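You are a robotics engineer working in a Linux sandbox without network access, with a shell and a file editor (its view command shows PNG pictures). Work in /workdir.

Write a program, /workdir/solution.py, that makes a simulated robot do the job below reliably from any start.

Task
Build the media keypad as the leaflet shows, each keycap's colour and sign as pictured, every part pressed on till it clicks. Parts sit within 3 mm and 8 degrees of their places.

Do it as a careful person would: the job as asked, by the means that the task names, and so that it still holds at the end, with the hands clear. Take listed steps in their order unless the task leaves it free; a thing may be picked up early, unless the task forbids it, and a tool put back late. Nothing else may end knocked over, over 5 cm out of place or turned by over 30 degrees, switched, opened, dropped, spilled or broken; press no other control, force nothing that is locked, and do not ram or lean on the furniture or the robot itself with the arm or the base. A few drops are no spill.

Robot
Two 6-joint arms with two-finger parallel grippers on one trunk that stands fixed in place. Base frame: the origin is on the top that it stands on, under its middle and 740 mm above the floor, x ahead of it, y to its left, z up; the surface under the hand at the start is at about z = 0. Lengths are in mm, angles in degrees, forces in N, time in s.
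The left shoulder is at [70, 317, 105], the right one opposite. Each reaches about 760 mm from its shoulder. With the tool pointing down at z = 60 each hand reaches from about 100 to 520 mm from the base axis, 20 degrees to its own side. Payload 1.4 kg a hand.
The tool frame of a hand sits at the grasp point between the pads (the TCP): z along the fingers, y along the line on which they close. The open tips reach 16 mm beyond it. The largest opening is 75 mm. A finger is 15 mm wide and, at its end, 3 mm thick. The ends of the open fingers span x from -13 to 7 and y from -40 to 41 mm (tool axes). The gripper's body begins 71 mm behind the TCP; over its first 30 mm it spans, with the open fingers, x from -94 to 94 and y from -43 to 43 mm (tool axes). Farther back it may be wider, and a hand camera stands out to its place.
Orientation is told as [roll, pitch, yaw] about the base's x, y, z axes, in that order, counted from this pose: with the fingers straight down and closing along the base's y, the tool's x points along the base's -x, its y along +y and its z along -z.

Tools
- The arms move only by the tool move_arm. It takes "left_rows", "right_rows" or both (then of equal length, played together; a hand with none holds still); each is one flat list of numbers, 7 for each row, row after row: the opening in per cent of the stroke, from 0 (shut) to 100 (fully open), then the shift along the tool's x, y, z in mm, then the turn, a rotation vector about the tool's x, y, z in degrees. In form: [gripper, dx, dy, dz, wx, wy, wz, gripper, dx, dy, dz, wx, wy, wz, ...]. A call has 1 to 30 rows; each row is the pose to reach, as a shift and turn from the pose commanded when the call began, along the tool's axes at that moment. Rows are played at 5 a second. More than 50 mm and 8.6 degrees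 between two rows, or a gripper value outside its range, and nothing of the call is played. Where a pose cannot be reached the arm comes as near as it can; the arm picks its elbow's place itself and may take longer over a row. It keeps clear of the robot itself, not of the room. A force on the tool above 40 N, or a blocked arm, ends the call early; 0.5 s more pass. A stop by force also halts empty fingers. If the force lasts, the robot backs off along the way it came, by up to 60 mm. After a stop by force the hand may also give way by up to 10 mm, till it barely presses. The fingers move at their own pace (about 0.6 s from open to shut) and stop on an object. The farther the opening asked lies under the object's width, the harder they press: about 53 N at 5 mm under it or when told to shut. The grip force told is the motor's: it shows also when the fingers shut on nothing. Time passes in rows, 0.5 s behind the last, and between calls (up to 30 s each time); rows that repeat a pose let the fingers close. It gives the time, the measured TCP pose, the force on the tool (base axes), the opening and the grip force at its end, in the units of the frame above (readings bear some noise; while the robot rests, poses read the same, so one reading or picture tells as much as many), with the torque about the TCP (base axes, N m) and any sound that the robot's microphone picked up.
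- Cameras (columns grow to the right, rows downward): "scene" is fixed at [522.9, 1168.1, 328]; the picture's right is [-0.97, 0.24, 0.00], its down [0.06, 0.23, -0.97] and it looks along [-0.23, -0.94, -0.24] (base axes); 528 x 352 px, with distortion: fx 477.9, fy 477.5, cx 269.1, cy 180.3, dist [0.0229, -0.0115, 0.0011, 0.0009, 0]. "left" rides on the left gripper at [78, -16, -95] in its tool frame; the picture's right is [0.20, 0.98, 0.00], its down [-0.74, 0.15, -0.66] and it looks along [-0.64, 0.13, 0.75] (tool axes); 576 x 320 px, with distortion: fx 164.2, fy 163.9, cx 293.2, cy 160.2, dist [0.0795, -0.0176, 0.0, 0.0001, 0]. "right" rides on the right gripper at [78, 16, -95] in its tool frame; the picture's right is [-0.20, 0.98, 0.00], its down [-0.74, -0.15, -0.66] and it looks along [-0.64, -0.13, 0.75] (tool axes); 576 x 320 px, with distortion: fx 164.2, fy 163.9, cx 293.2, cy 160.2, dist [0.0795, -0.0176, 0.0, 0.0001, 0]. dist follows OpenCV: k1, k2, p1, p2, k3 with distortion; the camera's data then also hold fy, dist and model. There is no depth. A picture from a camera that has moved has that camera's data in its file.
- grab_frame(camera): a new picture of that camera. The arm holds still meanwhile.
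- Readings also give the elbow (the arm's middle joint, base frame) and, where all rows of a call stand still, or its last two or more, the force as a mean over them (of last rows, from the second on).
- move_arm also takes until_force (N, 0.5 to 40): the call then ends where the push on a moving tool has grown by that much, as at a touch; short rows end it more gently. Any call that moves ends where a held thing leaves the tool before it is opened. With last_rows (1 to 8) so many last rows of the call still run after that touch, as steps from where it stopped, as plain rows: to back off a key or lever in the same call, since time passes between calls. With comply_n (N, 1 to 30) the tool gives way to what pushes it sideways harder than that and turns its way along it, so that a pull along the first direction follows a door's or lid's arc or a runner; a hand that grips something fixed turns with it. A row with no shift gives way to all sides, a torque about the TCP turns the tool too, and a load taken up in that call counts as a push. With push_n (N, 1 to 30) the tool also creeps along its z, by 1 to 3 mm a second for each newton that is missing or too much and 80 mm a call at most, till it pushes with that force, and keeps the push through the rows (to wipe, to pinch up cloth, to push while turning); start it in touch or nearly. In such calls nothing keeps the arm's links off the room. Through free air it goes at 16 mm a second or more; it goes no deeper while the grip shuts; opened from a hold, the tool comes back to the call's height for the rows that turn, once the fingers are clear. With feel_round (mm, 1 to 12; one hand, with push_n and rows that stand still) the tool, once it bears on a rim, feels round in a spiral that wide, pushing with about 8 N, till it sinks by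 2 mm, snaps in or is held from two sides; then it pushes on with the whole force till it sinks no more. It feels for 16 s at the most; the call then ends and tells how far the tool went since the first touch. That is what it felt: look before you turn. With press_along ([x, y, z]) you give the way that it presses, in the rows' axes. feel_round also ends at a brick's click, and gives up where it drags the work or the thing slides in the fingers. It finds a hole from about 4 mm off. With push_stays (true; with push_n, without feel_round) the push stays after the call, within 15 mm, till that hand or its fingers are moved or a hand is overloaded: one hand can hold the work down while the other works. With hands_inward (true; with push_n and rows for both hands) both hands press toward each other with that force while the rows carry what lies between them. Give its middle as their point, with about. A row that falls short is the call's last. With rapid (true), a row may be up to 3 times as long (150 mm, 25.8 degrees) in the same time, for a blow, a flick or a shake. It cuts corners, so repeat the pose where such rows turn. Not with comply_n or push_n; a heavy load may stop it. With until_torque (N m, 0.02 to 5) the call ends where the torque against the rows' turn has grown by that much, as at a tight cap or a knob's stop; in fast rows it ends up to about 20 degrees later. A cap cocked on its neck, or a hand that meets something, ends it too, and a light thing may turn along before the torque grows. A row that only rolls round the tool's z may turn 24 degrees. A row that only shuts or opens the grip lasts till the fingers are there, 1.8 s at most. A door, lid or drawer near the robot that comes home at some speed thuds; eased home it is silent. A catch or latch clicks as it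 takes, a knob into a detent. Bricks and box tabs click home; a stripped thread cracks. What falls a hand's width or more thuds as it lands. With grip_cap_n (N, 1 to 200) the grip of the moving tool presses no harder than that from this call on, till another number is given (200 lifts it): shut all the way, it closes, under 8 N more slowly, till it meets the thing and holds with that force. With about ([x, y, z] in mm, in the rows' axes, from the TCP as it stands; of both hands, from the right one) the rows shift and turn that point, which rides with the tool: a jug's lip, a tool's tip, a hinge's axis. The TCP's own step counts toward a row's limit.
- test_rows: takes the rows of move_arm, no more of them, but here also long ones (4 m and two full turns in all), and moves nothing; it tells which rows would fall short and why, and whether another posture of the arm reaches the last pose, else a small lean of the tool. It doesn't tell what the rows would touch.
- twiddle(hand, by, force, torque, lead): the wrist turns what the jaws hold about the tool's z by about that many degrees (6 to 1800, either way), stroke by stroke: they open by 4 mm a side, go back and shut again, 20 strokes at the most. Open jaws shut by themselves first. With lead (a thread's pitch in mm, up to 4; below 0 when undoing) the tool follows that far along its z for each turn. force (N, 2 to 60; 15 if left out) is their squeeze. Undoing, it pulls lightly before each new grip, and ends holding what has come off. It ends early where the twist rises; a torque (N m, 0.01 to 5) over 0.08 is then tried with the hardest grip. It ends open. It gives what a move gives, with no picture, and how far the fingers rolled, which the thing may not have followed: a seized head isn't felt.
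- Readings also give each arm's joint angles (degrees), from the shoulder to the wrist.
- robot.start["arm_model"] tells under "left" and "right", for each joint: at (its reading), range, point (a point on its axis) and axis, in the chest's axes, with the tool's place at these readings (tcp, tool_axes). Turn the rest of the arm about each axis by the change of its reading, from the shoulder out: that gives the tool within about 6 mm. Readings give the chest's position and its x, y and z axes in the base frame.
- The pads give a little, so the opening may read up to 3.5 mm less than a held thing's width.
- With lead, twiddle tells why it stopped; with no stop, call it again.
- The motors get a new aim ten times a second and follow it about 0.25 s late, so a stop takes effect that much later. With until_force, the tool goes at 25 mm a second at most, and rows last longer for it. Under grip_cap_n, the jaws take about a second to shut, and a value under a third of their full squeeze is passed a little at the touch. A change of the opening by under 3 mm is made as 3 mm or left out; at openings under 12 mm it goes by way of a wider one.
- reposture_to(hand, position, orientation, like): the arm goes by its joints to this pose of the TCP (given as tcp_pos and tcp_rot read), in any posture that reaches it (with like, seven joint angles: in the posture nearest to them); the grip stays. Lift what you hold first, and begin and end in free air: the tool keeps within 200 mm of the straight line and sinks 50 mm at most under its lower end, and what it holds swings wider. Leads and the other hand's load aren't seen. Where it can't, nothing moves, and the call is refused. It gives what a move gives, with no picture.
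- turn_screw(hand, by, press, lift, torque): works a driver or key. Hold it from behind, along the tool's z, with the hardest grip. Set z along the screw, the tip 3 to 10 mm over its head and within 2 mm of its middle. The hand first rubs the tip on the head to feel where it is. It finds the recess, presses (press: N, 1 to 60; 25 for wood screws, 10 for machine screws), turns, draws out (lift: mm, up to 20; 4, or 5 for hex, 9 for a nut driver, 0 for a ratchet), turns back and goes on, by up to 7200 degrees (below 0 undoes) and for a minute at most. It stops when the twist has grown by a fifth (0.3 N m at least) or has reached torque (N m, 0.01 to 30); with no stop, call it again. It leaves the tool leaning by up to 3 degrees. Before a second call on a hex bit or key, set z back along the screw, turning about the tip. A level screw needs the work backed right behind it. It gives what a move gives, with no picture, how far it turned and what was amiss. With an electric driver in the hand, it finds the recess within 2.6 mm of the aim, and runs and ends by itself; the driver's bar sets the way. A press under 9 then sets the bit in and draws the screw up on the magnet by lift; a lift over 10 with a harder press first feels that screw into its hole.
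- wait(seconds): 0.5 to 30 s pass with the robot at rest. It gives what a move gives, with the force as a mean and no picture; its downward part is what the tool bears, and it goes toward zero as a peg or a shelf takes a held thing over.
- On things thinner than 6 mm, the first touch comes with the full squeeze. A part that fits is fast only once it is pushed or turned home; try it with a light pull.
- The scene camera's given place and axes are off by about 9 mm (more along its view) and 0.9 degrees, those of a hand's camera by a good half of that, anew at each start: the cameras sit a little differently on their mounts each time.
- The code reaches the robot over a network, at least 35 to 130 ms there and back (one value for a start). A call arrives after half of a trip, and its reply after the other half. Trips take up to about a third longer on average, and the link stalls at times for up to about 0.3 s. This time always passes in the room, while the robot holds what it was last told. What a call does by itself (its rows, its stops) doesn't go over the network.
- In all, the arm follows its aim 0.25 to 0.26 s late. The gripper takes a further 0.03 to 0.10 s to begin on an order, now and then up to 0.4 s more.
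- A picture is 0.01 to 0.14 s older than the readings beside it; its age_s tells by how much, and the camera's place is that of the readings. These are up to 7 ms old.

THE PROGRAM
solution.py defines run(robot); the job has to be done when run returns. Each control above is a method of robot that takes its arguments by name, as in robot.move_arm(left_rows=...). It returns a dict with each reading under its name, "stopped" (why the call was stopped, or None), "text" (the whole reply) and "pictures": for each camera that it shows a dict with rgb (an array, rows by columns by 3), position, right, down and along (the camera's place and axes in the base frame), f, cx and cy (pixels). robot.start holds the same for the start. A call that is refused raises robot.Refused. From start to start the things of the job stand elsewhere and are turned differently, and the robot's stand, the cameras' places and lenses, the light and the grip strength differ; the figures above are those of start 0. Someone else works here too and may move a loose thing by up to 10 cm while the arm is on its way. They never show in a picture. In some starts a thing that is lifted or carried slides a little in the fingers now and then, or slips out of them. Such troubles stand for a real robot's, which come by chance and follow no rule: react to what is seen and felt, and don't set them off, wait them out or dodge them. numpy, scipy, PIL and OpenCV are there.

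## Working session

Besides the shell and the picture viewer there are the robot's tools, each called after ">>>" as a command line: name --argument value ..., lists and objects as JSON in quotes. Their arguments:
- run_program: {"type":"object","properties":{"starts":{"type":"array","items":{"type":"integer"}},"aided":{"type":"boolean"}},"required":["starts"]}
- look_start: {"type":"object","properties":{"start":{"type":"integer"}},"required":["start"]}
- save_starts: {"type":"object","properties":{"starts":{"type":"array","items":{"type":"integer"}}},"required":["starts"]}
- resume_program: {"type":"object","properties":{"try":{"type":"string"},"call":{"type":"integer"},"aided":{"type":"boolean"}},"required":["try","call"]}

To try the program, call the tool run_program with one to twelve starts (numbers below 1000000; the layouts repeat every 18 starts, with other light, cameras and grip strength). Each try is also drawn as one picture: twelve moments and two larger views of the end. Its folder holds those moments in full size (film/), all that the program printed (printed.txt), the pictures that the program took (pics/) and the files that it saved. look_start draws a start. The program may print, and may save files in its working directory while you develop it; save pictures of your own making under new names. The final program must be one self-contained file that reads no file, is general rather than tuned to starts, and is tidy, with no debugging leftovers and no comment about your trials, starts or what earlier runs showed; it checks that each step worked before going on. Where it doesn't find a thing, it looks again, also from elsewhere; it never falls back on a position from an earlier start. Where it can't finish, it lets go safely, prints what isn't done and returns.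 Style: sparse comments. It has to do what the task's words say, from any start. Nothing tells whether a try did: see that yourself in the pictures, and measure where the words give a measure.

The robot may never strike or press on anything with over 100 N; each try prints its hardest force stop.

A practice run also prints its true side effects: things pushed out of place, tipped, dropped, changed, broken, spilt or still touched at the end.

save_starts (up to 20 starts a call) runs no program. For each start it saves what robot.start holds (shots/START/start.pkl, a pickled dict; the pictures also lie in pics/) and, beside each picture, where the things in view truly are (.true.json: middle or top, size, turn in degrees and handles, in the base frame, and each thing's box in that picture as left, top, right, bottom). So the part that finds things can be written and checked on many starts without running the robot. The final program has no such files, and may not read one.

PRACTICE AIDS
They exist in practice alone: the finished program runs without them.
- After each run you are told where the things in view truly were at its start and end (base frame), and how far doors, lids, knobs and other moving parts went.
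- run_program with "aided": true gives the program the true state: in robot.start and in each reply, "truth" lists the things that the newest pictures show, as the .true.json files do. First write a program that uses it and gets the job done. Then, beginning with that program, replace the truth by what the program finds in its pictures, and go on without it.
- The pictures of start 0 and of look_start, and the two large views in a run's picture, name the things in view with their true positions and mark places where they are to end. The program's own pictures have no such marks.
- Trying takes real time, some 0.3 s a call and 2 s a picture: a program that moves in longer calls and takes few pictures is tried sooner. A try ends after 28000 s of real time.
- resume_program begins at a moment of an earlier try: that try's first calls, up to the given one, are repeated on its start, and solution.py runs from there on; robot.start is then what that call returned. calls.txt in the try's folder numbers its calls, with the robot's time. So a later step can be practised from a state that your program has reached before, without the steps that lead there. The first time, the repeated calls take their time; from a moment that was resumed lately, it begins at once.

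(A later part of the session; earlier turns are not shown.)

```bash
cd /workdir; cat src/g_room.py src/h_survey.py src/d_view.py
```

```text
def finger_points():
    """One finger's surface, with y counted outward from its pad."""
    points = []
    for z in (16.8, 13, 10, 7, 4, 0, -5, -12, -20, -30, -42, -52):
        back, front, inner, outer, rear = (np.interp(z, FINGER[:, 0], column) for column in FINGER.T[1:])
        for share in np.linspace(0, 1, 5 if z > 5 else 7):
            x = front + (back - front) * share
            points += [(x, inner, z), (x, outer + (rear + 1 - outer) * share, z)]
    return np.array(points)


def box_points(low, high, counts):
    return np.array(list(itertools.product(*(np.linspace(*ends) for ends in zip(low, high, counts)))))


TIPS = finger_points()
BODY = np.vstack([box_points((-94, -43, -150), (-20, 43, -71), (3, 3, 3)),
                  box_points((-20, -60, -101), (30, 60, -66), (2, 4, 2)),
                  box_points((64, -30, -110), (94, -2, -80), (2, 2, 2)),
                  circle(-170, 120, n=8), circle(-240, 120, n=8)])
OUTLINE = np.vstack([BODY, box_points((-4, -20, 16), (8, 20, 16), (2, 2, 1)), oblong(-50, 72, 90, (-28, 0))])
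HEADROOM = 50.0


def fingers_at(*widths):
    return np.vstack([TIPS * (1, side, 1) + (0, side * width / 2, 0) for width in widths for side in (1, -1)])


class Block:
    """A box that the hand keeps clear of."""

    def __init__(self, pose, low, high, margin=0.0):
        low, high = np.array(low, float), np.array(high, float)
        self.pose = pose @ shift(*(low + high) / 2)
        self.inward, self.half, self.margin = inverse(self.pose), (high - low) / 2, margin

    def gap(self, points):
        beyond = np.abs(place(self.inward, points)) - self.half
        return float((np.linalg.norm(np.maximum(beyond, 0), axis=1) + np.minimum(beyond.max(1), 0)).min()) - self.margin

    def under(self, points, aside):
        """The height of an upright block, widened a little, beneath each point."""
        within = (np.abs(place(self.inward, points))[:, :2] < self.half[:2] + aside).all(1)
        return within * (self.pose[2, 3] + self.half[2])


def prism(points):
    (x, y), (w, d), yaw = cv2.minAreaRect(np.float32(points[:, :2]))
    return Block(shift(x, y, 0) @ spin(0, 0, yaw), (-w / 2, -d / 2, 0), (w / 2, d / 2, points[:, 2].max()))


def gap(blocks, points):
    return min(block.gap(points) for block in blocks)


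class Room:
    """What stands on the table, and the ways past it."""

    def __init__(self, hand):
        self.hand, self.arm, self.low, self.parts = hand, hand.arm, {}, []
        self.tall = {"pole": Block(np.eye(4), (-1, -1, 0), (1, 1, 600), 52),
                     "base": Block(shift(*self.arm.root), (-1, -1, 0), (1, 1, 165), 66)}
        self.dice = np.random.default_rng(0)

    def allows(self, q, pose, slack=0.0):
        return (self.arm.room(q) > 4 - slack / 3 and 14 - slack < q[2] < 147 + slack / 2
                and gap(self.tall.values(), place(pose, OUTLINE)) > -slack)

    def reaches(self, *poses):
        return all(self.allows(self.hand.joints(pose), pose) for pose in poses)

    def blocks(self, near, without=None):
        blocks = sum(self.low.values(), [part.block for part in self.parts if part is not without])
        return [block for block in blocks if block.gap([near]) < 170]

    @staticmethod
    def headroom(blocks, points, aside):
        """How far the points can go straight down."""
        points = points[points[:, 2] < points[:, 2].min() + 40]
        return float((points[:, 2] - np.max([0 * points[:, 2]] + [b.under(points, aside) for b in blocks], 0)).min())

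    def floor(self, point):
        tops = [self.low[name][0] for name in ("case", "holder", "tray") if name in self.low]
        return max([0.0] + [2 * top.half[2] for top in tops if top.gap([np.r_[point[:2], 2]]) < 0])

    def floors(self, kind, eye, spot):
        """What a part seen at a spot could lie on, and whether it would be sunk into it."""
        def over(height):
            return eye + (spot - eye) * (height + 6 - eye[2]) / (spot[2] - eye[2])

        for fitted in self.low["case"][:1:-1]:
            height = 2 * fitted.half[2] - 2.5
            if fitted.gap([over(height) * (1, 1, 0.5)]) < -1:
                return [(height, False)]
        floors = []
        for height in (0, TRAY_FLOOR, HOLDER_HEIGHT, CASE_HEIGHT):
            if any(abs(self.floor(over(height) + aside) - height) < 0.1 for aside in circle(0, 10, n=6)):
                floors += [(height, sunk) for sunk in (False, True) if not sunk or kind.foot and height > 10]
        return floors or [(0, False)]

    def unhidden(self, view, spot):
        """The view without those pixels of the holder that may lie in front of a spot beside it."""
        if "holder" not in self.low or not -5 < self.low["holder"][0].gap([spot * (1, 1, 0.6)]) < 30:
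            return view
        view, rays = copy.copy(view), view.lens.rays @ view.pose[:3, :3].T
        slope = np.hypot(rays[..., 0], rays[..., 1]) / np.maximum(-rays[..., 2], 0.05)
        nearer = slope * (view.pose[2, 3] - HOLDER_HEIGHT) < norm((spot - view.pose[:3, 3])[:2]) + 3
        orange = cv2.morphologyEx(np.uint8(view.looks["orange"] > 0.5), cv2.MORPH_OPEN, np.ones((5, 5), np.uint8))
        view.valid = view.valid * ~(nearer & (cv2.dilate(orange, np.ones((3, 3), np.uint8)) > 0))
        return view

    def above(self, pose, load=()):
        """The pose lifted until the fingertips and their load pass over everything low."""
        lowest = place(pose, np.vstack([OUTLINE, *load]))[:, 2].min()
        return shift(0, 0, max(HEADROOM - lowest, 0)) @ pose

    def route(self, start, goal, load):
        """Joint stations that lead to a goal, no lower and no nearer to tall things than its ends are; or None."""
        points, ends = np.vstack([OUTLINE, *load]), [self.hand.gauge.hand(q, 0) for q in (start, goal)]
        floor = min([HEADROOM] + [place(pose, points)[:, 2].min() for pose in ends]) - 4
        slack = 6 + max(-gap(self.tall.values(), place(ends[0], OUTLINE)), 0)

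        def free(a, b):
            poses = ((q, self.hand.gauge.hand(q, 0)) for q in np.linspace(a, b, int(np.abs(b - a).max() / 3) + 3)[1:-1])
            return all(self.allows(q, pose, slack) and place(pose, points)[:, 2].min() > floor for q, pose in poses)

        if free(start, goal):
            return [goal]
        for spread in np.linspace(2, 25, 400):
            via = start + (goal - start) * self.dice.uniform(0.2, 0.8) + self.dice.normal(0, spread, 6)
            if self.arm.room(via) > 2 and free(via, goal) and free(start, via):
                return [via, goal]
        return None

    def leant(self, pose):
        """The pose, leant outward if the wrist would else meet its stop."""
        outward = np.r_[0, 0, 0, unit(cross(pose[:3, 3] - self.arm.root, Z))]
        poses = (nudge(pose, lean * outward) for lean in (0, 2, 4, 7, 10))
        return next((other for other in poses if self.arm.room(self.hand.joints(other)) > 1.5), pose)

    def lift(self, load=()):
        """Straight up out of the low things, as far as the arm reaches."""
        hand = self.hand
        for share in (1, 0.7, 0.4):
            pose = self.leant(nudge(hand.pose, share * offset(self.above(hand.pose, load), hand.pose)))
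            if pose[2, 3] < hand.pose[2, 3] + 4:
                return True
            q = hand.joints(pose)
            if self.allows(q, pose, 8) and (q[2] > 32 or share < 0.5):
                return hand.go([pose], stride=14)
        return True

    def travel(self, pose, load=()):
        hand, goal = self.hand, self.hand.joints(pose)
        stations = goal is not None and self.lift(load) and self.route(hand.q, goal, load)
        if not stations:
            return False
        aims = hand.aims(stations, 34)
        return hand.send(aims + aims[-1:])

    def lookout(self, point, distance, yaw, pitch, beyond, load):
        """A pose near the one asked from which the hand's camera sees a point well, or None."""
        facing = shift(*point) @ spin(0, 0, heading(point - self.arm.root))
        options = itertools.product(range(-20, 41, 10), (1, 0.6, 0), (0, 40, 80, -40), (0, 25, -25, 70, -70))
        for lean, share, back, aside in sorted(options, key=lambda o: abs(o[0] - pitch) + abs(yaw) * (1 - o[1]) / 2
                                               + abs(o[2]) / 3 + abs(o[3])):
            pose = (facing @ shift(-back, 0, 0) @ spin(0, -lean, 0) @ spin(0, 0, yaw * share + aside)
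                    @ shift(beyond, 0, distance) @ DOWN)
            pose = self.above(pose, load)
            if self.reaches(pose):
                return pose
        return None


class Stuck(Exception):
    """A step could not be done."""


class Survey:
    """Finds the things on the table, and gauges the arm on the case and the holder."""

    HEIGHTS = {"case": CASE_HEIGHT, "holder": HOLDER_HEIGHT}
    ENOUGH = {"case": 0.5, "holder": 0.6, "tray": 0.68, "leaflet": 0.45}

    def __init__(self, robot):
        self.robot, self.hand = robot, Hand(robot)
        self.room = Room(self.hand)
        self.scene = View(robot.start["pictures"]["scene"])
        self.views, self.places, self.seated, self.mistaken = [], {}, [], []
        self.held, self.dropped = None, False
        self.probes = {"case": case_probes(), "holder": holder_probes(), "tray": tray_probes(),
                       "leaflet": leaflet_probes()}
        self.grid = np.dstack(np.meshgrid(np.arange(0.0, 800, 5), np.arange(0.0, 800, 5), [0], indexing="ij"))
        self.green = np.zeros(self.grid.shape[:2], np.float32)

    @property
    def load(self):
        return [place(self.held.pose, self.held.kind.model.corners)] if self.held else []

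    def look(self):
        view = self.hand.look()
        self.views = self.views[-11:] + [view]
        near = np.linalg.norm(self.grid - view.pose[:3, 3], axis=2) < 420
        self.green = np.maximum(self.green, near * view.sample(view.looks["table"] * view.valid, self.grid))
        return view

    def look_at(self, point, distance, yaw=0, pitch=10, beyond=20):
        pose = self.room.lookout(np.asarray(point, float), distance, yaw, pitch, beyond, self.load)
        if pose is not None:
            self.room.travel(pose, self.load)
        return self.look()

    def sweep(self, yaw=0):
        """Views of all the table within reach."""
        for reach, headings in ((220, (60, 15, -30, -70)), (400, (-15, 15, 45)), (560, (40, 15))):
            for towards in headings:
                yield self.look_at(self.room.arm.root + turn(Z * (towards + yaw / 5)) @ X * reach, 100, yaw)

    def seek(self, name, views, near=None, radius=130):
        """The likeliest place of a large thing, with its score."""
        centre, radius = (self.room.arm.root, 700) if near is None else (near[:3, 3], radius)
        yaws = np.arange(0, 360 if name in ("case", "leaflet") else 180, 4)
        if name in self.hand.gauge.marks:
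            yaws = heading(self.places[name][:3, 0]) + np.arange(-44, 45, 4)
        elif name == "leaflet" and near is not None:
            yaws = heading(near[:3, 0]) + np.arange(-8, 9, 4)
        _, rough = next(search(views, self.probes[name], centre, radius, 5.0, yaws))
        return self.adjust(name, views, rough, 12)

    def adjust(self, name, views, pose, radius):
        yaws = heading(pose[:3, 0]) + np.arange(-5, 5.1)
        return next(search(views, self.probes[name], pose[:3, 3], radius, 1.5, yaws))

    def set(self, name, pose, margin=14):
        self.places[name] = pose = level(pose, self.HEIGHTS.get(name, 0)) if name != "case" else pose
        foot = level(pose, 0)
        if name == "leaflet":
            half = 200 + margin
            self.room.tall[name] = Block(foot @ leaflet_face(), (-half, 0, -120), (half, 297, 0), margin)
            self.room.low[name] = [Block(foot, (-210, -96, 0), (210, 96, 3))]
        elif name == "tray":
            self.room.low[name] = [Block(foot, (-115, -65, 0), (115, 65, TRAY_FLOOR))]
            self.room.low[name] += [Block(foot, (x - w, y - d, 0), (x + w, y + d, 9)) for x, y, w, d in (
                (113, 0, 3, 65), (-113, 0, 3, 65), (0, 63, 115, 3), (0, -63, 115, 3))]
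        elif name == "holder":
            self.room.low[name] = [Block(foot, (-102, -50, 0), (102, 50, HOLDER_HEIGHT))]
        else:
            self.room.low[name] = [Block(foot, (-64, -44, 0), (64, 44, CASE_HEIGHT)),
                                   Block(foot @ shift(*SHAFT, 0), (-3, -3, 0), (3, 3, 28.5))]
            self.room.low[name] += [prism(place(pose @ site.pose, site.kind.model.corners)) for site in self.seated]

    def seat(self, site):
        """Notes that a part is home."""
        self.seated.append(site)
        self.probes["case"] = case_probes(min(len(self.seated), 6))
        self.set("case", self.places["case"])
        self.room.parts = [part for part in self.room.parts if self.room.floor(part.centre) < CASE_HEIGHT]

    def guesses(self, name):
        if name in self.places:
            yield self.places[name]
        scene = View(self.robot.grab_frame(camera="scene")["pictures"]["scene"], self.scene.lens)
        for views in itertools.chain([[scene], [self.hand.locate(view) for view in self.views]], zip(self.sweep())):
            score, pose = self.seek(name, views) if views else (0, None)
            if score > 0.7 * self.ENOUGH[name]:
                yield pose

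    def find(self, name):
        """Sees a large thing from the hand: where it was last seen, else anywhere."""
        for pose in self.guesses(name):
            for _ in range(3):
                view = self.look_at(pose[:3, 3], *((70, 0, 10, 20) if name == "case" else (100, 0, 15, 0)))
                score, found = self.seek(name, [view], pose)
                if score < 0.7 * self.ENOUGH[name]:
                    break
                if score > self.ENOUGH[name] and norm(offset(found, pose)[:2]) < 50:
                    self.set(name, level(found, self.HEIGHTS.get(name, 0)))
                    return view
                pose = found
        raise Stuck(f"the {name} is not to be seen")

    def fit(self, name, view, pose, slack, plan=((2, 10), (1, 10)), prior=None):
        """The case's or the holder's pose near a guess, with what lies on them left out."""
        view = copy.copy(view)
        if self.held:
            view.hide(self.held.kind.model.pieces, view.hand @ self.held.pose, 2)
        if name == "holder":
            other = cv2.morphologyEx(np.uint8(view.looks["other"] > 0.5), cv2.MORPH_OPEN, np.ones((5, 5), np.uint8))
            view.valid = view.valid * (1 - cv2.dilate(other, np.ones((7, 7), np.uint8)))
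        model = holder_model() if name == "holder" else case_model(sum((site.pieces for site in self.seated), []))
        prior = level(pose, self.HEIGHTS[name]) if prior is None else prior
        return Fit(model, [view], pose if pose[2, 3] else prior, slack, plan, prior, place(prior, model.corners))

    def sights(self, name, view):
        """The poses that a view allows for the case or the holder."""
        score, rough = self.adjust(name, [view], self.places[name], 40)
        if score < 0.8 * self.ENOUGH[name]:
            return []
        starts = [rough, self.places[name]] + [rough @ shift(aside, 0, 0) for aside in (7, -7) if name == "holder"]
        fits = []
        for flip in (0, 180) if name == "holder" else (0,):
            flat = [self.fit(name, view, start @ spin(0, 0, flip), (8, 8, 0.5, 0.04, 0.04, 3), ((2, 10),))
                    for start in starts]
            flat.sort(key=lambda fit: fit.cost / fit.area)
            fits += [self.fit(name, view, fit.pose, (8, 3), ((1, 14),)) for fit in flat[:2]]
        return [Sight(name, self.HEIGHTS[name], view, fit) for fit in fits]

    def calibrate(self, name, needed, shots):
        """Lets the gauge learn from views of the case or the holder, till enough of them agree."""
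        before, views = self.hand.gauge, []
        for shot in (None, *shots):
            view = self.look_at(self.places[name][:3, 3], *shot) if shot else self.find(name)
            views.append(self.sights(name, view))
            self.hand.gauge, count = before.agreed(views)
            for known in self.hand.gauge.marks:
                self.set(known, self.hand.gauge.mark(known))
            if not shot:
                self.see_leaflet(28)
            if count >= needed:
                return

    def track(self, name, view, same_height=False):
        """Follows a large thing in a view; false if it is not where it was."""
        before = self.places[name]
        score, rough = self.adjust(name, [view], before, 9)
        if score < 0.8 * self.ENOUGH[name]:
            return False
        slack = (4, 4, 0.4, 0.15, 0.15, 2) if name == "case" else (3, 3, 0.1, 0.05, 0.05, 1)
        starts = before, nudge(before, offset(rough, before) * (1, 1, 0, 0, 0, 1))
        fits = [self.fit(name, view, start, (4, 4, 0.01, 0.005, 0.005, 2), prior=start) if same_height
                else self.fit(name, view, start, slack) for start in starts]
        self.set(name, min(fits, key=lambda fit: fit.cost / fit.area).pose)
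        return True

    def see_leaflet(self, margin):
        """Measures the leaflet in the hand's views; a few of them may not show its ends."""
        before = self.places.get("leaflet")
        score, pose = self.seek("leaflet", [self.hand.locate(view) for view in self.views], before, 60)
        if score > self.ENOUGH["leaflet"]:
            along = 0 if before is None or len(self.views) > 7 else place(inverse(pose), before[:3, 3])[0]
            self.set("leaflet", pose @ shift(along, 0, 0), margin)

    def begin(self):
        for name in self.probes:
            score, pose = self.seek(name, [self.scene])
            if score > 0.8 * self.ENOUGH[name]:
                self.set(name, level(pose, self.HEIGHTS.get(name, 0)), 50)
        self.calibrate("case", 4, ((60, 70, 0, 35), (60, -70, 10, 35), (45, 0, -10, 30), (80, 35, 20, 20),
                                   (50, -35, 0, 30)))
        self.calibrate("holder", 3, ((70, -60, 25, 20), (70, 60, 25, 20), (90, 0, 20, -20), (80, -30, 30, 0)))
        self.find("tray")
        self.see_leaflet(14)
        for view in self.views[-4:]:
            self.notice(self.hand.locate(view), KINDS)

    def cleared(self, view):
        """The view without the case; after a drop, only without what belongs on it."""
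        view, case, count = copy.copy(view), self.places["case"], len(self.seated)
        view.discount_cloth()
        body = [Piece([oblong(-CASE_HEIGHT, 128, 88), oblong(0, 128, 88)], "mask")]
        if not self.dropped:
            view.hide(sum((site.pieces for site in self.seated), body), case, 1)
            return view
        valid, colour = view.valid, SITES[count].kind.name.split()[0]
        view.hide(sum((site.pieces for site in self.seated if site.at != SITES[count].at), []), case, 1)
        if colour in ("blue", "green", "purple", "yellow"):
            own = cv2.morphologyEx(np.uint8(view.looks[colour] > 0.5), cv2.MORPH_CLOSE, np.ones((11, 11), np.uint8))
            view.valid = np.where(own, valid, view.valid)
        holes = [Piece([oblong(0, 16, at=at)], "hole") for at in HOLES[count:]]
        holes.append(Piece([oblong(0, 14, 6, SLOT)], "hole"))
        tray = [Piece([oblong(0, 230, 130), oblong(9, 230, 130)], "mask")]
        view.discount_metal(view.outline(body, case), view.outline(holes, case))
        view.discount_metal(view.outline(tray, self.places["tray"]), 0)
        return view

    def plausible(self, view, spot, kind):
        eye = view.pose[:3, 3]
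        return (norm(spot - eye) < 300 and norm((spot - self.room.arm.root)[:2]) > 95
                and view.shows(spot + (circle(0, 1.6 * kind.radius) + circle(0, 5))) > (0.6 if self.dropped else 0.8)
                and gap(self.room.tall.values(), np.linspace(eye, spot, 12)[3:]) > 0
                and all(part.kind is not kind or norm((spot - part.centre)[:2]) > 16 for part in self.mistaken))

    def notice(self, view, kinds, centre=None, radius=170):
        """Renews the list of loose parts from a view."""
        centre = view.beneath(view.lens.centre - (0, 40), 9) if centre is None else centre
        view, eye, found = self.cleared(view), view.pose[:3, 3], []
        for kind in kinds:
            hits = itertools.takewhile(lambda hit: hit[0] > 0.25, search([view], kind.probes, centre, radius, 2.5, [0]))
            spots = (pose[:3, 3] + 9 * Z for _, pose in hits)
            for spot in itertools.islice((spot for spot in spots if self.plausible(view, spot, kind)), 10):
                floors = self.room.floors(kind, eye, spot)
                found.append(Sighting(kind, self.room.unhidden(view, spot), spot, floors, self.dropped))
        found = sorted((part for part in found if part.merit > part.kind.enough), key=lambda part: -part.merit)
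        old = [part for part in self.room.parts if not (
            part.kind in kinds and np.abs(part.centre - centre)[:2].max() < radius - 8
            and norm(part.centre - eye) < 210 and self.plausible(view, part.centre, part.kind))]
        self.room.parts = []
        for part in found + old:
            if all(norm((part.centre - other.centre)[:2]) > (part.kind.radius + other.kind.radius) / 2
                   for other in self.room.parts):
                self.room.parts.append(part)
        return [part for part in found if part in self.room.parts]


TABLE = np.array([130, 152, 114], np.float32)


def tones(rgb):
    r, g, b = np.moveaxis(rgb, -1, 0) + 6
    return (r - g) / (r + g), (g - b) / (g + b), (r + g + b) / 3


class View:
    """A picture with its colours balanced on the table's green, and what each pixel looks like."""

    def __init__(self, picture, lens=None, balance=None):
        self.lens = lens or Lens(picture)
        self.pose = frame(squared(np.c_[picture["right"], picture["down"], picture["along"]]), picture["position"])
        self.rgb = picture["rgb"].astype(np.float32)
        soft = blur(self.rgb, 1.0)
        r, g, b = soft.transpose(2, 0, 1)
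        green = (g > r * 0.99) & (g > b * 1.12) & (g < r * 1.5) & (g > 45)
        if balance is None:
            balance = TABLE / np.median(soft[green], 0) if green.any() else np.ones(3, np.float32)
        elif green.mean() > 0.12:
            balance = 0.8 * balance + 0.2 * TABLE / np.median(soft[green], 0)
        self.balance = balance
        self.rgb *= balance
        # In glaring light, orange loses the red that the camera cannot record.
        burnt = ramp(picture["rgb"][..., 0] / 255, 0.94, 0.99) * ramp(-abs(tones(self.rgb)[1] - 0.36), -0.14, -0.09)
        self.rgb[..., 0] += burnt * np.maximum(1.8 * self.rgb[..., 1] - self.rgb[..., 0], 0)
        self.valid = np.ones(self.lens.shape, np.float32)
        warm, yellowish, bright = tones(blur(self.rgb, 0.6))
        table = ramp(-warm, 0.005, 0.045) * ramp(yellowish, 0.03, 0.08) * ramp(warm, -0.17, -0.12)
        orange = ramp(warm, 0.18, 0.26) * ramp(yellowish, 0.1, 0.2)
        grey = ramp(-abs(warm - 0.02), -0.1, -0.06) * ramp(-abs(yellowish - 0.06), -0.14, -0.08) * (1 - table)
        high = cv2.morphologyEx(bright, cv2.MORPH_CLOSE, np.ones((25, 25), np.uint8))
        usual = cv2.medianBlur(np.clip(bright, 0, 255).astype(np.uint8), 61)
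        white = grey * ramp(bright / usual, 1.1, 1.3)
        self.looks = {"table": table * ramp(bright, 30, 45), "orange": orange * ramp(bright, 30, 45), "white": white,
                      "grey": grey * ramp(bright, 55, 85), "tray": (grey - white) * ramp(bright, 40, 60),
                      "paper": grey * ramp(bright, 130, 230), "dark": ramp(1 - bright / high, 0.15, 0.55),
                      "black": ramp(-bright, -110, -80) * (1 - orange) * (1 - table)}
        for name in ("blue", "green", "purple", "yellow", "red"):
            own = tones(np.array(PAINT[name], np.float32))
            self.looks[name] = ramp(-np.hypot(warm - own[0], yellowish - own[1]), -0.26, -0.14) * ramp(bright, 30, 45)
        self.looks["copper"] = ramp(warm, 0.1, 0.15) * ramp(yellowish, 0.18, 0.26)
        self.looks["other"], self.looks["dull"] = np.maximum(1 - table - orange, 0), self.looks["tray"]

    def pixels(self, points):
        return self.lens.project(place(inverse(self.pose), points))

    def beneath(self, pixel, height):
        """The point at that height which a pixel shows."""
        ray = self.pose[:3, :3] @ cv2.getRectSubPix(self.lens.rays, (1, 1), tuple(map(float, pixel)))[0, 0]
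        return self.pose[:3, 3] + ray * (height - self.pose[2, 3]) / min(ray[2], -0.05)

    def shows(self, points):
        """The share of the points that are in the picture and not behind the fingers."""
        return float(self.sample(self.valid, np.array(points)[None]).mean())

    def sample(self, image, points):
        """The image's values at a grid of points; zero outside the picture."""
        uv = self.pixels(points).astype(np.float32)
        return cv2.remap(image, uv[..., 0], uv[..., 1], cv2.INTER_LINEAR)

    def outline(self, pieces, pose):
        """Marks the pixels that the pieces cover."""
        mask = np.zeros(self.lens.shape, np.uint8)
        for piece in pieces:
            a, b = piece.points[piece.edges.T]
            uv = self.pixels(place(pose, np.vstack([a, (a + b) / 2])))
            cv2.fillConvexPoly(mask, cv2.convexHull(np.clip(uv * 16, -3e4, 3e4).astype(np.int32)), 1, shift=4)
        return mask

    def hide(self, pieces, pose, margin=0):
        self.valid = self.valid * (1 - cv2.dilate(self.outline(pieces, pose), np.ones((2 * margin + 1,) * 2, np.uint8)))

    def discount_cloth(self):
        """Takes a yellow thing that is too large for a keycap for bare ground."""
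        rays = self.lens.rays @ self.pose[:3, :3].T
        width = self.pose[2, 3] / np.maximum(-rays[..., 2], 0.1) / self.lens.f
        yellow = (self.looks["other"] > 0.5) & (tones(blur(self.rgb, 0.6))[1] > 0.27)
        yellow = cv2.morphologyEx(np.uint8(yellow), cv2.MORPH_OPEN, np.ones((3, 3), np.uint8))
        labels = cv2.connectedComponents(yellow)[1]
        cloth = np.float32(np.bincount(labels.ravel(), (yellow * width ** 2).ravel())[labels] > 1800)
        self.looks = dict(self.looks, table=np.maximum(self.looks["table"], cloth),
                          **{look: self.looks[look] * (1 - cloth) for look in ("other", "yellow", "copper")})

    def discount_metal(self, area, holes):
        """Takes what has the usual hue of a metal area, and the dark of its holes, for bare ground."""
        warm, yellowish, bright = tones(blur(self.rgb, 0.6))
        metal = area * self.valid * self.looks["grey"] > 0.8
        if metal.sum() > 200:
            warmer, yellower = warm - np.median(warm[metal]), yellowish - np.median(yellowish[metal])
            ivory = self.looks["white"] * ramp(yellower, 0.005, 0.015)
            bare = area * ramp(-np.hypot(warmer, yellower), -0.04, -0.02) * ramp(bright, 45, 65) * (1 - ivory)
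            bare = np.maximum(bare, holes * ramp(-bright, -110, -80) * ramp(-warm, -0.1, -0.04))
            self.looks = dict(self.looks, tray=np.where(area, bare, self.looks["tray"]),
                              dull=np.maximum(bare, self.looks["dull"]),
                              **{look: self.looks[look] * (1 - bare) for look in ("other", "grey", "black", "white")})


def border(z, w, d, count=6):
    corners = np.array(oblong(z, w, d))
    return np.vstack([np.linspace(a, b, count, endpoint=False) for a, b in zip(corners, np.roll(corners, 1, 0))])


def search(views, probes, centre, radius, cell, yaws):
    """The places on the table where probes (look, weight, points) fit the views, best first, with scores up to 1."""
    pad = int(max(np.linalg.norm(np.array(points)[:, :2], axis=1).max() for _, _, points in probes) / cell) + 2
    half = int(radius / cell)
    steps = np.arange(-half - pad, half + pad + 1) * cell
    x, y = np.meshgrid(centre[0] + steps, centre[1] + steps, indexing="ij")
    maps, seen, taps = {}, {}, []
    for look, weight, points in probes:
        for point in points:
            z = round(point[2])
            if (look, z) not in maps:
                grid = np.dstack([x, y, np.full_like(x, z)])
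                if z not in seen:
                    seen[z] = sum(v.sample(v.valid, grid) for v in views)
                total = sum(v.sample((2 * v.looks[look] - 1) * v.valid, grid) for v in views)
                maps[look, z] = blur(total / np.maximum(seen[z], 1), 0.5), np.minimum(seen[z], 1)
            taps.append((*maps[look, z], weight / len(points), point))
    size, spots = 2 * half + 1, np.array([tap[3] for tap in taps])
    scores, whole = np.zeros((len(yaws), size, size), np.float32), sum(abs(weight) for _, weight, _ in probes)
    for score, yaw in zip(scores, yaws):
        shown = np.zeros_like(score)
        cells = np.round(place(spin(0, 0, yaw), spots) / cell).astype(int) + pad
        for (image, mask, weight, _), (i, j, _) in zip(taps, cells):
            score += weight * image[i:i + size, j:j + size]
            shown += abs(weight) * mask[i:i + size, j:j + size]
        score /= 0.25 * whole + 0.75 * np.maximum(shown, 0.3 * whole)
    near = int(14 / cell)
    while True:
        k, i, j = np.unravel_index(scores.argmax(), scores.shape)
        yield float(scores[k, i, j]), shift(x[i + pad, 0], y[0, j + pad], 0) @ spin(0, 0, yaws[k])
        scores[:, max(i - near, 0):i + near + 1, max(j - near, 0):j + near + 1] = -1
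```

```bash
cd /workdir; cat src/j_job.py
```

```text
class Mishap(Exception):
    """Something did not go as planned; the step is begun anew."""


class Job:
    """Picks each part, turns it handy if need be, and presses it home."""

    def __init__(self, robot):
        self.survey = Survey(robot)
        self.hand, self.room, self.planner = self.survey.hand, self.survey.room, Planner(self.survey)
        self.obstructed, self.drag = False, 0.0
        self.faults = Mishap, robot.Refused, ArithmeticError, ValueError, cv2.error

    def check(self, arrived=True):
        if self.survey.held and self.hand.width < 1.5:
            raise Mishap("it slipped out")
        if not arrived:
            raise Mishap("the arm did not get there")

    def go(self, pose, **options):
        self.check(self.hand.go([pose], **options))

    def travel(self, pose):
        load = self.survey.load
        self.check(self.room.travel(self.room.above(pose, load), load))

    def lower(self, height, stride=4):
        """Straight up or down to a height, from where the hand stands."""
        self.go(self.room.leant(raised(self.hand.pose, height - self.hand.pose[2, 3])), stride=stride, rest=2)

    def bearing(self, height):
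        """How far above a height the hand bears on something, allowing for the arm's unread bending."""
        return self.hand.pose[2, 3] - height + 0.058 * self.hand.give * self.hand.force[2]

    def feel(self, height, beyond=4):
        """Goes on down till it bears on something; how far above a height that was, or None."""
        hand = self.hand
        for _ in range(5):
            left = hand.pose[2, 3] - height
            if hand.force[2] > 3.2:
                return self.bearing(height)
            if left < -beyond:
                break
            self.check(hand.sink(1.6 * hand.give if hand.blocked else max(left, 0) + 1 + 3.2 * hand.give))
        return None

    def wanted(self):
        return list({site.kind.name: site.kind for site in SITES if site not in self.survey.seated}.values())

    def refresh(self, near):
        """Finds the holder and the tray anew if they lay near a point."""
        for name in ("holder", "tray"):
            if self.room.low[name][0].gap([near]) < 110:
                self.survey.notice(self.survey.find(name), self.wanted())

    def hunt(self, kind):
        """Looks over the table till a part of a kind is seen."""
        self.hand.opening = 75
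        for yaw in (0, 60, -60):
            for view in self.survey.sweep(yaw):
                if any(part.kind is kind for part in self.survey.notice(view, self.wanted())):
                    return
            self.survey.mistaken, self.survey.dropped = [], True
        raise Stuck(f"no {kind.name} is to be seen")

    def choose(self, kind):
        """The handiest part of a kind, or the likeliest if there is only one such; any on the case goes first."""
        def effort(part):
            tried = sum(norm((pose[:3, 3] - part.centre)[:2]) < 30 for pose in self.planner.failed)
            far = norm(part.centre - self.room.arm.root) - 300 * min(part.merit, 0.5)
            on_case = self.room.floor(part.centre) == CASE_HEIGHT
            return (far if kind is SWITCH else -1000 * part.refine().merit) + 400 * tried - 1500 * on_case

        if not any(part.kind is kind for part in self.room.parts):
            self.hunt(kind)
        return min((part for part in self.room.parts if part.kind is kind), key=effort).refine()

    def examine(self, view, kind, near):
        """The part of a kind nearest to a point, measured closely and with its neighbours noted, or None."""
        for name in self.survey.HEIGHTS:
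            if self.room.low[name][0].gap([near]) < (45 if name == "holder" else 12):
                self.survey.track(name, view)
        centre, rounds = near, [(self.wanted(), 55), ([kind], 130), (self.wanted(), 55)]
        for kinds, radius in rounds[:1] if self.room.floor(near) == CASE_HEIGHT else rounds:
            parts = [part for part in self.survey.notice(view, kinds, centre, radius) if part.kind is kind]
            part = min(parts, key=lambda part: norm(part.centre - near), default=None)
            if part and radius < 100 and norm(part.centre - centre) < 30:
                return part if part.refine().merit > 0.08 else None
            centre = part.centre if part and radius > 100 else centre
        return None

    def hover(self, grasp):
        """Brings the open fingers over a grasp, high enough for the camera to look down on the part."""
        hand, point = self.hand, grasp.core[:3, 3]
        hand.opening = max(grasp.opening, 56)
        self.planner.failed.append(grasp.pose)
        self.travel(grasp.pose)
        self.planner.failed.pop()
        tips, eye = place(grasp.pose, fingers_at(grasp.opening, hand.opening)), (grasp.pose @ hand.mount)[:3, 3] - point
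        clear = max([24] + [block.under(tips, 15).max() for block in self.room.blocks(point)]) + 4 - tips[:, 2].min()
        heights = np.linspace(max(0.68 * norm(eye[:2]) - eye[2], clear), clear, 4)
        poses = [raised(grasp.pose, height) for height in heights]
        self.go(next(filter(self.room.reaches, poses), poses[-1]), rest=1)

    def rake(self, part):
        """Draws a part nearer if it lies too far out for a grasp."""
        self.room.parts = [other for other in self.room.parts if other is part or norm(other.centre - part.centre) > 35]
        start, end = self.planner.stroke(part)
        if start is not None:
            self.hand.opening, self.survey.dropped = 0, True
            self.travel(end)
            self.go(raised(start, 28), stride=15)
            self.go(start, stride=6, rest=1)
            self.go(end, stride=6)
            part.lay(shift(*(end - start)[:3, 3]) @ part.pose)

    def approach(self, site):
        """Measures a part from close by and brings the fingers over it; there is no grasp if it stands in its place."""
        part = known = self.choose(site.kind)
        over, steady, yaws = None, False, [50, 0]
        for looks in range(6):
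            grasp = part and self.planner.grasp(site, part.pose, part, like=over)
            if grasp:
                step = offset(grasp.pose, over.pose) if over else np.full(6, 99)
                if norm(step[:2]) < 8 and norm(step[3:]) < 15:
                    return part, grasp
                self.hover(grasp)
                if steady and looks > 1:
                    return part, grasp
                view = self.survey.look()
            elif yaws:
                self.hand.opening = 75
                view = self.survey.look_at(known.centre, 55, yaws.pop(), 10, 30)
            else:
                break
            over, part = grasp, self.examine(view, site.kind, known.centre)
            if part and site.holds(part, self.survey.places["case"]):
                return part, None
            steady, known = part and norm(part.centre - known.centre) < 7, part or known
        if part:
            self.planner.failed.append(part.pose)
            self.rake(part)
        else:
            self.room.parts = [other for other in self.room.parts
                               if other.kind is not known.kind or norm((other.centre - known.centre)[:2]) > 15]
            self.survey.mistaken.append(known)
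        self.refresh(known.centre)
        raise Mishap("no way to grasp it" if part else "it is not where it was")

    def take(self, part, grasp):
        kind, hand, pose, goal = part.kind, self.hand, part.pose, grasp.pose
        hand.grip(grasp.opening)
        over = 2 * part.block.half[2] + 2.5 - place(goal, fingers_at(grasp.opening))[:, 2].min()
        self.go(raised(goal, over))
        hand.settle(raised(goal, over), 0.3 * grasp.spare, 2.0)
        tried = sum(norm((other[:3, 3] - goal[:3, 3])[:2]) < 20 for other in self.planner.failed)
        self.planner.failed.append(goal)
        if grasp.drop is None:
            self.lower(goal[2, 3])
            height, error = hand.pose[2, 3] - goal[2, 3] if hand.blocked else 0, 0
        else:
            self.lower(goal[2, 3] - grasp.drop - 1 - 3.2 * hand.give)
            height = self.feel(goal[2, 3] - grasp.drop)
            height = error = -3 if height is None else height
        if height > 3.3 + hand.give / 3 + 1.5 * tried:
            raise Mishap("a finger met something")
        pose = kind.sighted(pose, part.eye, part.centre, part.floor[0] + error, part.floor[1])
        goal = shift(*(pose - part.pose)[:3, 3]) @ goal
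        self.lower(goal[2, 3])
        if not (grasp.direct and hand.settle(goal, 0.45 * grasp.spare, 0.6 if kind is SWITCH else 0.9, 4)):
            hand.settle(goal, 0.7 * grasp.spare, 1.5, 5)
        # The full squeeze can shoot a switch out of the fingertips by its tapered top.
        hand.squeeze = LIGHT_GRIP if kind is SWITCH else FULL_GRIP
        hand.grip(0)
        if hand.width < 1.5:
            hand.grip(grasp.opening)
            raise Mishap("the fingers shut on nothing")
        self.planner.failed.pop()
        self.room.parts.remove(part)
        inside = grasp.held(hand.pose, pose)
        sure = -2.2 < hand.width - grasp.width < 0.3 and (not part.leans or kind is DISPLAY)
        self.survey.held, view = Held(kind, inside, sure, part.votes), self.survey.look()
        upright = not part.leans and pose[2, 2] > 0.99
        pitch = 0.3 if upright else 4 if part.leans or grasp.skew > 3 else 0.7
        self.measure_hold(view, kind.gripped if upright else kind.model, (3, 0.3, 0.1, 0.3, pitch, 0.7))
        self.survey.held.reread(view)
        self.check(self.room.lift(self.survey.load))

    def measure_hold(self, view, model, slack):
        """Fits the held part in a view; the slack runs across, along the closing line, and down."""
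        held, axes = self.survey.held, hand_frame(view.hand[:3, 1], 0)[:3, :3]
        stiffness = np.kron(np.eye(2), axes) @ np.diag(1 / np.square(slack)) @ np.kron(np.eye(2), axes.T)
        guess = view.hand @ held.pose
        around = place(guess, held.kind.model.corners)
        fit = min((Fit(model, [view], shift(*axes[:, 0] * aside) @ guess, stiffness, ((1, 12),), guess, around)
                   for aside in (0, 2, -2)), key=lambda fit: fit.cost)
        held.pose, step = inverse(view.hand) @ fit.pose, offset(fit.pose, guess)
        held.sure &= abs(step[5]) < 2.7 and (norm(step[:2]) < 5 or model is held.kind.model)

    def set_down(self, site):
        held, hand = self.survey.held, self.hand
        pose, rest = self.planner.put_down(site, held)
        self.planner.left.append(pose)
        self.travel(pose)
        self.go(raised(pose, 7), stride=15)
        self.lower(pose[2, 3] - 6)
        height = self.feel(pose[2, 3])
        if height is not None and height > 9.5 and not held.baulked:
            held.baulked = True
            self.planner.failed.append(pose)
            raise Mishap("something lies in the way")
        hand.ease()
        self.let_go(10)
        self.room.parts.append(Part(held.kind, rest))

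    def let_go(self, more):
        self.survey.held = None
        self.hand.grip(self.hand.width + more)

    def see_case(self, same_height=False):
        """Measures the case and the held part in one view; false if either has to be approached anew."""
        view, held = self.survey.look(), self.survey.held
        if not self.survey.track("case", view, same_height):
            self.survey.track("case", self.survey.find("case"))
            return False
        before = held.pose
        self.measure_hold(view, held.kind.gripped, (3, 0.2, 0.1, 0.3, 0.3, 0.5))
        step = offset(held.pose, before)
        if norm(step[:3]) < 0.7 and abs(step[5]) < 0.6:
            held.pose = before
        return not held.reread(view) and held.sure

    def goal(self, seat, height):
        """The hand's pose that holds the part at a height over a pose in the case."""
        return self.survey.places["case"] @ raised(seat, height) @ inverse(self.survey.held.pose)

    def aim(self, site, pose, fine):
        """Settles the hand just above a pose, so that sinking will bring it there."""
        hand, held = self.hand, self.survey.held
        foot = place(held.pose, (0, 0, -held.kind.foot))
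        drift = hand.slant(place(hand.pose, foot)) * (site.entry - site.clear)
        if norm(offset(pose, hand.pose)[:3]) > site.clear - site.entry + 6:
            self.go(raised(pose, site.clear - site.entry + 2), stride=12)
        hand.settle(shift(*drift) @ pose, fine, 1.2, 8, foot)

    def touch_off(self, site, pose):
        """Rests the held part on the bare plate, which tells its height in the fingers."""
        hand, held = self.hand, self.survey.held
        self.aim(site, pose, 1.5)
        error = self.feel(pose[2, 3], 5)
        self.lower(hand.pose[2, 3] + (5 if held.kind.foot else 24), 6)
        self.drag = min(hand.force[2], -0.9)
        if error is None or error > 5:
            return False
        ray = held.kind.centre(held.pose) - hand.mount[:3, 3]
        held.pose = shift(*ray * error / -(hand.pose[2, :3] @ ray)) @ held.pose
        return True

    def offer(self, site, pose, again):
        """Lowers the held part into its place and pushes it if it seems to have found it; how high it then stands."""
        hand, seated = self.hand, pose[2, 3] - site.entry
        self.aim(site, pose, site.fine)
        hand.snapped = False
        if self.feel(seated + site.catch, 6) is None:
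            return -math.inf
        if (-5 if again and site.kind is not SWITCH else site.inside) < self.bearing(seated) < site.entry + 2:
            self.check(hand.wiggle(9, 5 if again else 3))
        height = self.bearing(seated)
        if -5 < height < site.doubt and site.kind is not SWITCH:
            self.push()
        return height

    def tug(self):
        """Lifts the held part a little; if the case's weight hangs on it, it is worked in further instead."""
        hand, height = self.hand, self.hand.pose[2, 3]
        self.lower(height + 9)
        fast = hand.force[2] < self.drag - 1.3
        if fast:
            self.lower(height)
            self.feel(height)
            self.check(hand.wiggle(9, 4))
            self.push()
        return fast

    def insert(self, site):
        """Puts the held part into its place; false if it has to be put down first."""
        held, near, obstacles = self.survey.held, False, 0
        for tries, aside in enumerate(((0, 0), (0, 0), (0.9, 0), (-0.9, 0), (0, 0.8), (0, -0.8), (1.8, 0), (-1.8, 0))):
            seat = self.planner.insertion(site, held.pose) if held.sure and obstacles < 3 else None
            if seat is None:
                break
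            if not near:
                bare = frame(seat[:3, :3], site.bare)
                self.travel(self.goal(bare, 0))
                near = self.see_case() and self.touch_off(site, self.goal(bare, 0))
                obstacles += not near
            if near:
                self.go(self.goal(seat, site.watch) @ shift(-10 * (held.kind is DISPLAY), 0, 0), stride=12, rest=1)
                near = self.see_case(same_height=True)
            if near:
                height = self.offer(site, self.goal(seat, site.entry) @ shift(*aside, 0), tries > 0)
                inside = self.hand.snapped or site.kind is SWITCH and -5 < height < site.inside
                if inside or self.tug():
                    self.fasten(site, tight=not inside)
                    return True
                self.lower(max(self.hand.pose[2, 3], self.goal(seat, site.clear)[2, 3]) + 2, 6)
                if not -5 < height < site.entry + 2.5:
                    near, obstacles = False, obstacles + 1
        self.obstructed = obstacles > 2
        return False

    def push(self):
        for force in (20, 30):
            if not self.hand.snapped:
                self.check(self.hand.stay(7, push_n=force, press_along=(-self.hand.pose[2, :3]).tolist()))
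        self.hand.ease()

    def press(self, site):
        """Presses on a part in its place with shut fingertips; false if they do not meet it where they should."""
        hand, kind = self.hand, site.kind
        top = (0, 4 * (kind is DISPLAY), kind.high[2] - 0.8 * (kind is SWITCH))
        top = place(self.survey.places["case"] @ site.pose, top)
        lowest_edge = 0 if kind is SWITCH else -5 * np.clip(8 * hand.pose[2, 0], -1, 1)
        pose = frame(hand.pose[:3, :3], top) @ shift(-1.85 - lowest_edge, 0, -16.8)
        self.lower(pose[2, 3] + 11, 6)
        hand.grip(0)
        hand.settle(shift(*hand.slant(top) * -4) @ raised(pose, 1.5), 1.2, 1.8)
        height = self.feel(pose[2, 3] + 1.5)
        met = height is not None and -4 < height < 4
        if met:
            self.push()
        return met

    def fasten(self, site, tight):
        """Lets go of a part in its place, and presses on it if it has not clicked yet."""
        self.hand.ease()
        self.let_go(12)
        self.survey.dropped = True
        self.room.parts.append(Part(site.kind, self.survey.places["case"] @ site.pose))
        if not (self.hand.snapped or self.press(site) and (self.hand.snapped or tight)):
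            raise Mishap("no click was heard")

    def recover(self):
        held = self.survey.held
        if held and self.hand.width < 1.5:
            self.survey.held, self.survey.dropped = None, True
            self.room.parts.append(Part(held.kind, held.kind.settled(self.hand.pose @ held.pose)[0]))
        self.room.lift(self.survey.load)

    def attempt(self, site):
        """One round of fetching a part and fitting it; true if it is home."""
        survey = self.survey
        if survey.held is None:
            part, grasp = self.approach(site)
            if grasp is None:
                return self.press(site)
            self.take(part, grasp)
        if self.insert(site):
            return True
        self.set_down(site)
        if self.obstructed:
            self.hand.opening, survey.dropped, survey.mistaken = 75, True, []
            for yaw in (0, 70, -70):
                view = survey.look_at(survey.places["case"][:3, 3], 70, yaw)
                survey.track("case", view)
                survey.notice(view, [site.kind], survey.places["case"][:3, 3], 90)
        return False

    def mount(self, site):
        self.planner.left, self.survey.dropped, self.hand.snapped = [], False, False
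        for _ in range(16):
            try:
                if self.attempt(site):
                    clicked = self.hand.snapped
                    self.room.lift()
                    if not clicked:
                        print(f"{site.name}: pressed home, but no click was heard")
                    elif not self.hand.snapped:
                        raise Mishap("it came loose again")
                    self.survey.seat(site)
                    return
            except self.faults as mishap:
                print(f"{site.name}: {mishap}; trying again")
                self.recover()
        raise Stuck(f"the {site.name} could not be fitted")

    def withdraw(self):
        """Puts down what is held and leaves the hand clear."""
        try:
            if self.survey.held:
                self.set_down(SITES[len(self.survey.seated)])
        except (Stuck, *self.faults):
            self.let_go(10)
        self.room.lift()
        self.hand.go([raised(self.hand.pose, 40)])

    def work(self):
        try:
            self.survey.begin()
            for site in SITES:
                self.mount(site)
        except (Stuck, *self.faults) as stuck:
            print(f"Stopped: {stuck}.")
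        self.withdraw()
        missing = [site.name for site in SITES if site not in self.survey.seated]
        print("Not fitted: " + ", ".join(missing) if missing else "The keypad is built.")
```

```bash
cd /workdir; cat src/c_fit.py | sed -n 1,150p; python dev/t99.py
```

```text
PSF, NOISE = 0.6, 20.0


def blur(image, sigma):
    return cv2.GaussianBlur(image, (0, 0), sigma, borderType=cv2.BORDER_REPLICATE)


def ramp(value, low, high):
    return np.clip((value - low) / (high - low), 0, 1)


def local_colour(rgb, weight, sigma):
    """The colours of the weighted pixels, spread smoothly over the whole patch."""
    both = np.dstack([rgb * weight[..., None], weight])
    h, w = weight.shape
    wide = blur(cv2.resize(both, (w // 3 + 1, h // 3 + 1), interpolation=cv2.INTER_AREA), sigma)
    mix = blur(both, sigma) + 0.02 * cv2.resize(wide, (w, h)) + 1e-4 * both.mean((0, 1))
    return mix[..., :3] / (mix[..., 3:] + 1e-12)


class Lens:
    def __init__(self, picture):
        self.f, self.centre = picture["f"], np.array([picture["cx"], picture["cy"]])
        self.focal = np.array([picture["f"], picture.get("fy", picture["f"])])
        self.dist = np.asarray(picture.get("dist", np.zeros(5)), float)
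        self.shape = picture["rgb"].shape[:2]
        pixels = np.dstack(np.meshgrid(np.arange(self.shape[1]), np.arange(self.shape[0])))
        goal = (pixels - self.centre) / self.focal
        xy = goal.copy()
        for _ in range(25):
            xy += goal - self.distort(xy)
        self.rays = np.dstack([xy, np.ones(self.shape)]).astype(np.float32)
        self.reach = 1.1 * float(np.linalg.norm(xy, axis=2).max())

    def distort(self, xy):
        k1, k2, p1, p2, k3 = self.dist
        x, y = xy[..., 0], xy[..., 1]
        r = x * x + y * y
        gain = 1 + r * (k1 + r * (k2 + r * k3))
        return np.stack([x * gain + 2 * p1 * x * y + p2 * (r + 2 * x * x),
                         y * gain + 2 * p2 * x * y + p1 * (r + 2 * y * y)], -1)

    def project(self, points):
        xy = points[..., :2] / np.maximum(points[..., 2:], 1.0)
        beyond = np.maximum(np.linalg.norm(xy, axis=-1, keepdims=True) / self.reach, 1)
        return self.distort(xy / beyond) * beyond * self.focal + self.centre


class Patch:
    """The part of a picture in which a model is compared with what is seen."""

    def __init__(self, view, model, around, scale, ground):
        self.view, self.model, self.scale = view, model, scale
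        uv, margin = view.pixels(around), 5 + 4 * scale
        size = np.array(view.lens.shape[::-1])
        self.origin = np.clip(np.floor(uv.min(0)) - margin, 0, size - 8 * scale).astype(int)
        end = np.clip(np.ceil(uv.max(0)) + margin, self.origin + 8 * scale, size).astype(int)
        self.size = (end - self.origin) // scale
        self.rgb, self.rays = self.cut(view.rgb), self.cut(view.lens.rays)
        self.valid = self.cut(view.valid) > 0.99
        self.bare, self.suited = np.minimum(sum(self.cut(view.looks[look]) for look in ground), 1), {}
        self.ground = self.valid & (self.bare > 0.8)
        if self.ground.mean() < 0.15:
            self.ground = self.valid
        self.sigma = math.hypot(PSF / scale, 0.5) if scale > 1 else PSF
        if scale > 1:
            self.rgb = blur(self.rgb, 0.5)

    def cut(self, image):
        (x, y), (w, h), k = self.origin, self.size, self.scale
        part = np.ascontiguousarray(image[y:y + h * k, x:x + w * k], np.float32)
        return cv2.resize(part, (int(w), int(h)), interpolation=cv2.INTER_AREA) if k > 1 else part

    def draw(self, pose):
        """Each region's share of each pixel, and the inverse depth."""
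        model, lens = self.model, self.view.lens
        T = inverse(self.view.pose) @ pose
        eye = inverse(T)[:3, 3]
        clear = np.ones(self.size[::-1], np.float32)
        depth = np.zeros_like(clear)
        shares = {}
        for piece in sorted(model.pieces, key=lambda p: p.distance(eye)):
            gaps = piece.normals @ eye - piece.levels
            front = np.flatnonzero(gaps > 0.05)
            points = place(T, piece.points)
            uv = (lens.project(points) - self.origin + 0.5) / self.scale - 0.5
            x0, y0 = np.maximum(np.floor(uv.min(0)).astype(int) - 2, 0)
            x1, y1 = np.minimum(np.ceil(uv.max(0)).astype(int) + 3, self.size)
            if x1 <= x0 or y1 <= y0 or not len(front) or points[:, 2].max() < 5:
                continue
            box = np.s_[y0:y1, x0:x1]
            rays = self.rays[box].reshape(-1, 3).T
            edges = np.flatnonzero(gaps[piece.owner] > 0.05)
            planes = cross(points[piece.edges[edges, 1]], points[piece.edges[edges, 0]])
            planes *= lens.f / self.scale / (np.linalg.norm(planes[:, :2], axis=1, keepdims=True) + 1e-9)
            outside = np.clip(0.5 - planes.astype(np.float32) @ rays, 0, 1)
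            cover = np.maximum(1 - (piece.owner[edges] == front[:, None]).astype(np.float32) @ outside, 0)
            total = cover.sum(0)
            cover *= clear[box].ravel() / np.maximum(total, 1)
            slopes = (-(piece.normals[front] @ T[:3, :3].T) / gaps[front, None]).astype(np.float32)
            near, far = 1 / np.maximum([points[:, 2].min(), points[:, 2].max()], 20)
            depth[box] += (np.clip(slopes @ rays, far, near) * cover).sum(0).reshape(y1 - y0, -1)
            clear[box] *= 1 - np.minimum(total, 1).reshape(y1 - y0, -1)
            for face, part in zip(front, cover):
                region = piece.regions[face]
                if region not in shares:
                    shares[region] = np.zeros_like(clear)
                shares[region][box] += part.reshape(y1 - y0, -1)
        return shares, clear, depth

    def compare(self, pose):
        """The misfit of each pixel, its weight, the synthetic picture and the inverse depth."""
        shares, clear, depth = self.draw(pose)
        clear = blur(clear, self.sigma)
        shares = {region: blur(share, self.sigma) for region, share in shares.items()}
        weight = self.valid.astype(np.float32)
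        for region in [r for r in shares if r[0] == "mask"]:
            weight *= shares.pop(region) < 0.03
        drawn = clear[..., None] * local_colour(self.rgb, weight * self.ground * (clear > 0.93), 2.0)
        for region in [r for r in shares if r[1] is None]:
            share = shares.pop(region)
            drawn += share[..., None] * local_colour(self.rgb, weight * (share > 0.9), 1.5)
        strain, inside = 0.0, (clear < 0.99) & (weight > 0)
        if shares and inside.any():
            names = list(shares)
            stack = np.stack([shares[name] for name in names], -1)
            colours, strain = paint(names, stack[inside], (self.rgb - drawn)[inside], self.scale)
            drawn += stack @ colours
        self.inside, self.strain = inside, strain
        return self.rgb - drawn, weight, drawn, blur(depth, 1.5) / (blur(1 - clear, 1.3) + 1e-6), clear

    def suits(self, name):
        """For each pixel: 1 where it has a material's colour, less where another, -1 where it is ground."""
        if name not in self.suited:
            colour = np.array(PAINT[name], np.float32)
            shade = np.clip(self.rgb @ colour / (colour @ colour), 0.45, 1.5)[..., None]
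            apart = np.linalg.norm(self.rgb - shade * colour, axis=2) / (np.linalg.norm(self.rgb, axis=2) + 50)
            alike = ramp(-apart, -0.3, -0.1)
            doubtful = alike * {"stripe": 1, "white": 0.7}.get(name, 0)
            self.suited[name] = ((1 - self.bare) * (1.1 * alike - 0.1) + self.bare * (doubtful - 1)) * self.valid
        return self.suited[name]

    def slide(self, pose, reach):
        """The best match of the model's colours within some pixels, and the shift that gives it."""
        shares = {}
        for (name, _), share in self.draw(pose)[0].items():
            shares[name] = shares.get(name, 0) + share
        scores = np.zeros((2 * reach + 1,) * 2)
        for name, share in shares.items():
            x, y, w, h = cv2.boundingRect(np.uint8(share > 0.01))
566 hit 0.39 plaus True [(0, False)] (0, False) merit -0.39 own 0.06 rim 0.45 refined -0.64 tilt 90
574 hit 1.00 plaus True [(0, False), (16.8, False)] (0, False) merit 0.36 own 0.36 rim 0.00 refined 0.40 tilt 90
576 hit 1.00 plaus True [(0, False), (16.8, False)] (0, False) merit 0.52 own 0.53 rim 0.01 refined 0.49 tilt 90
594 hit 1.00 plaus True [(0, False), (16.8, False)] (0, False) merit 0.67 own 0.67 rim 0.00 refined 0.58 tilt 0
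597 hit 1.00 plaus True [(0, False)] (0, False) merit 0.33 own 0.70 rim 0.37 refined 0.25 tilt 0
600 hit 1.00 plaus True [(0, False)] (0, False) merit 0.40 own 0.73 rim 0.33 refined 0.43 tilt 90
602 hit 1.00 plaus True [(0, False)] (0, False) merit 0.58 own 0.88 rim 0.30 refined 0.59 tilt 0
```

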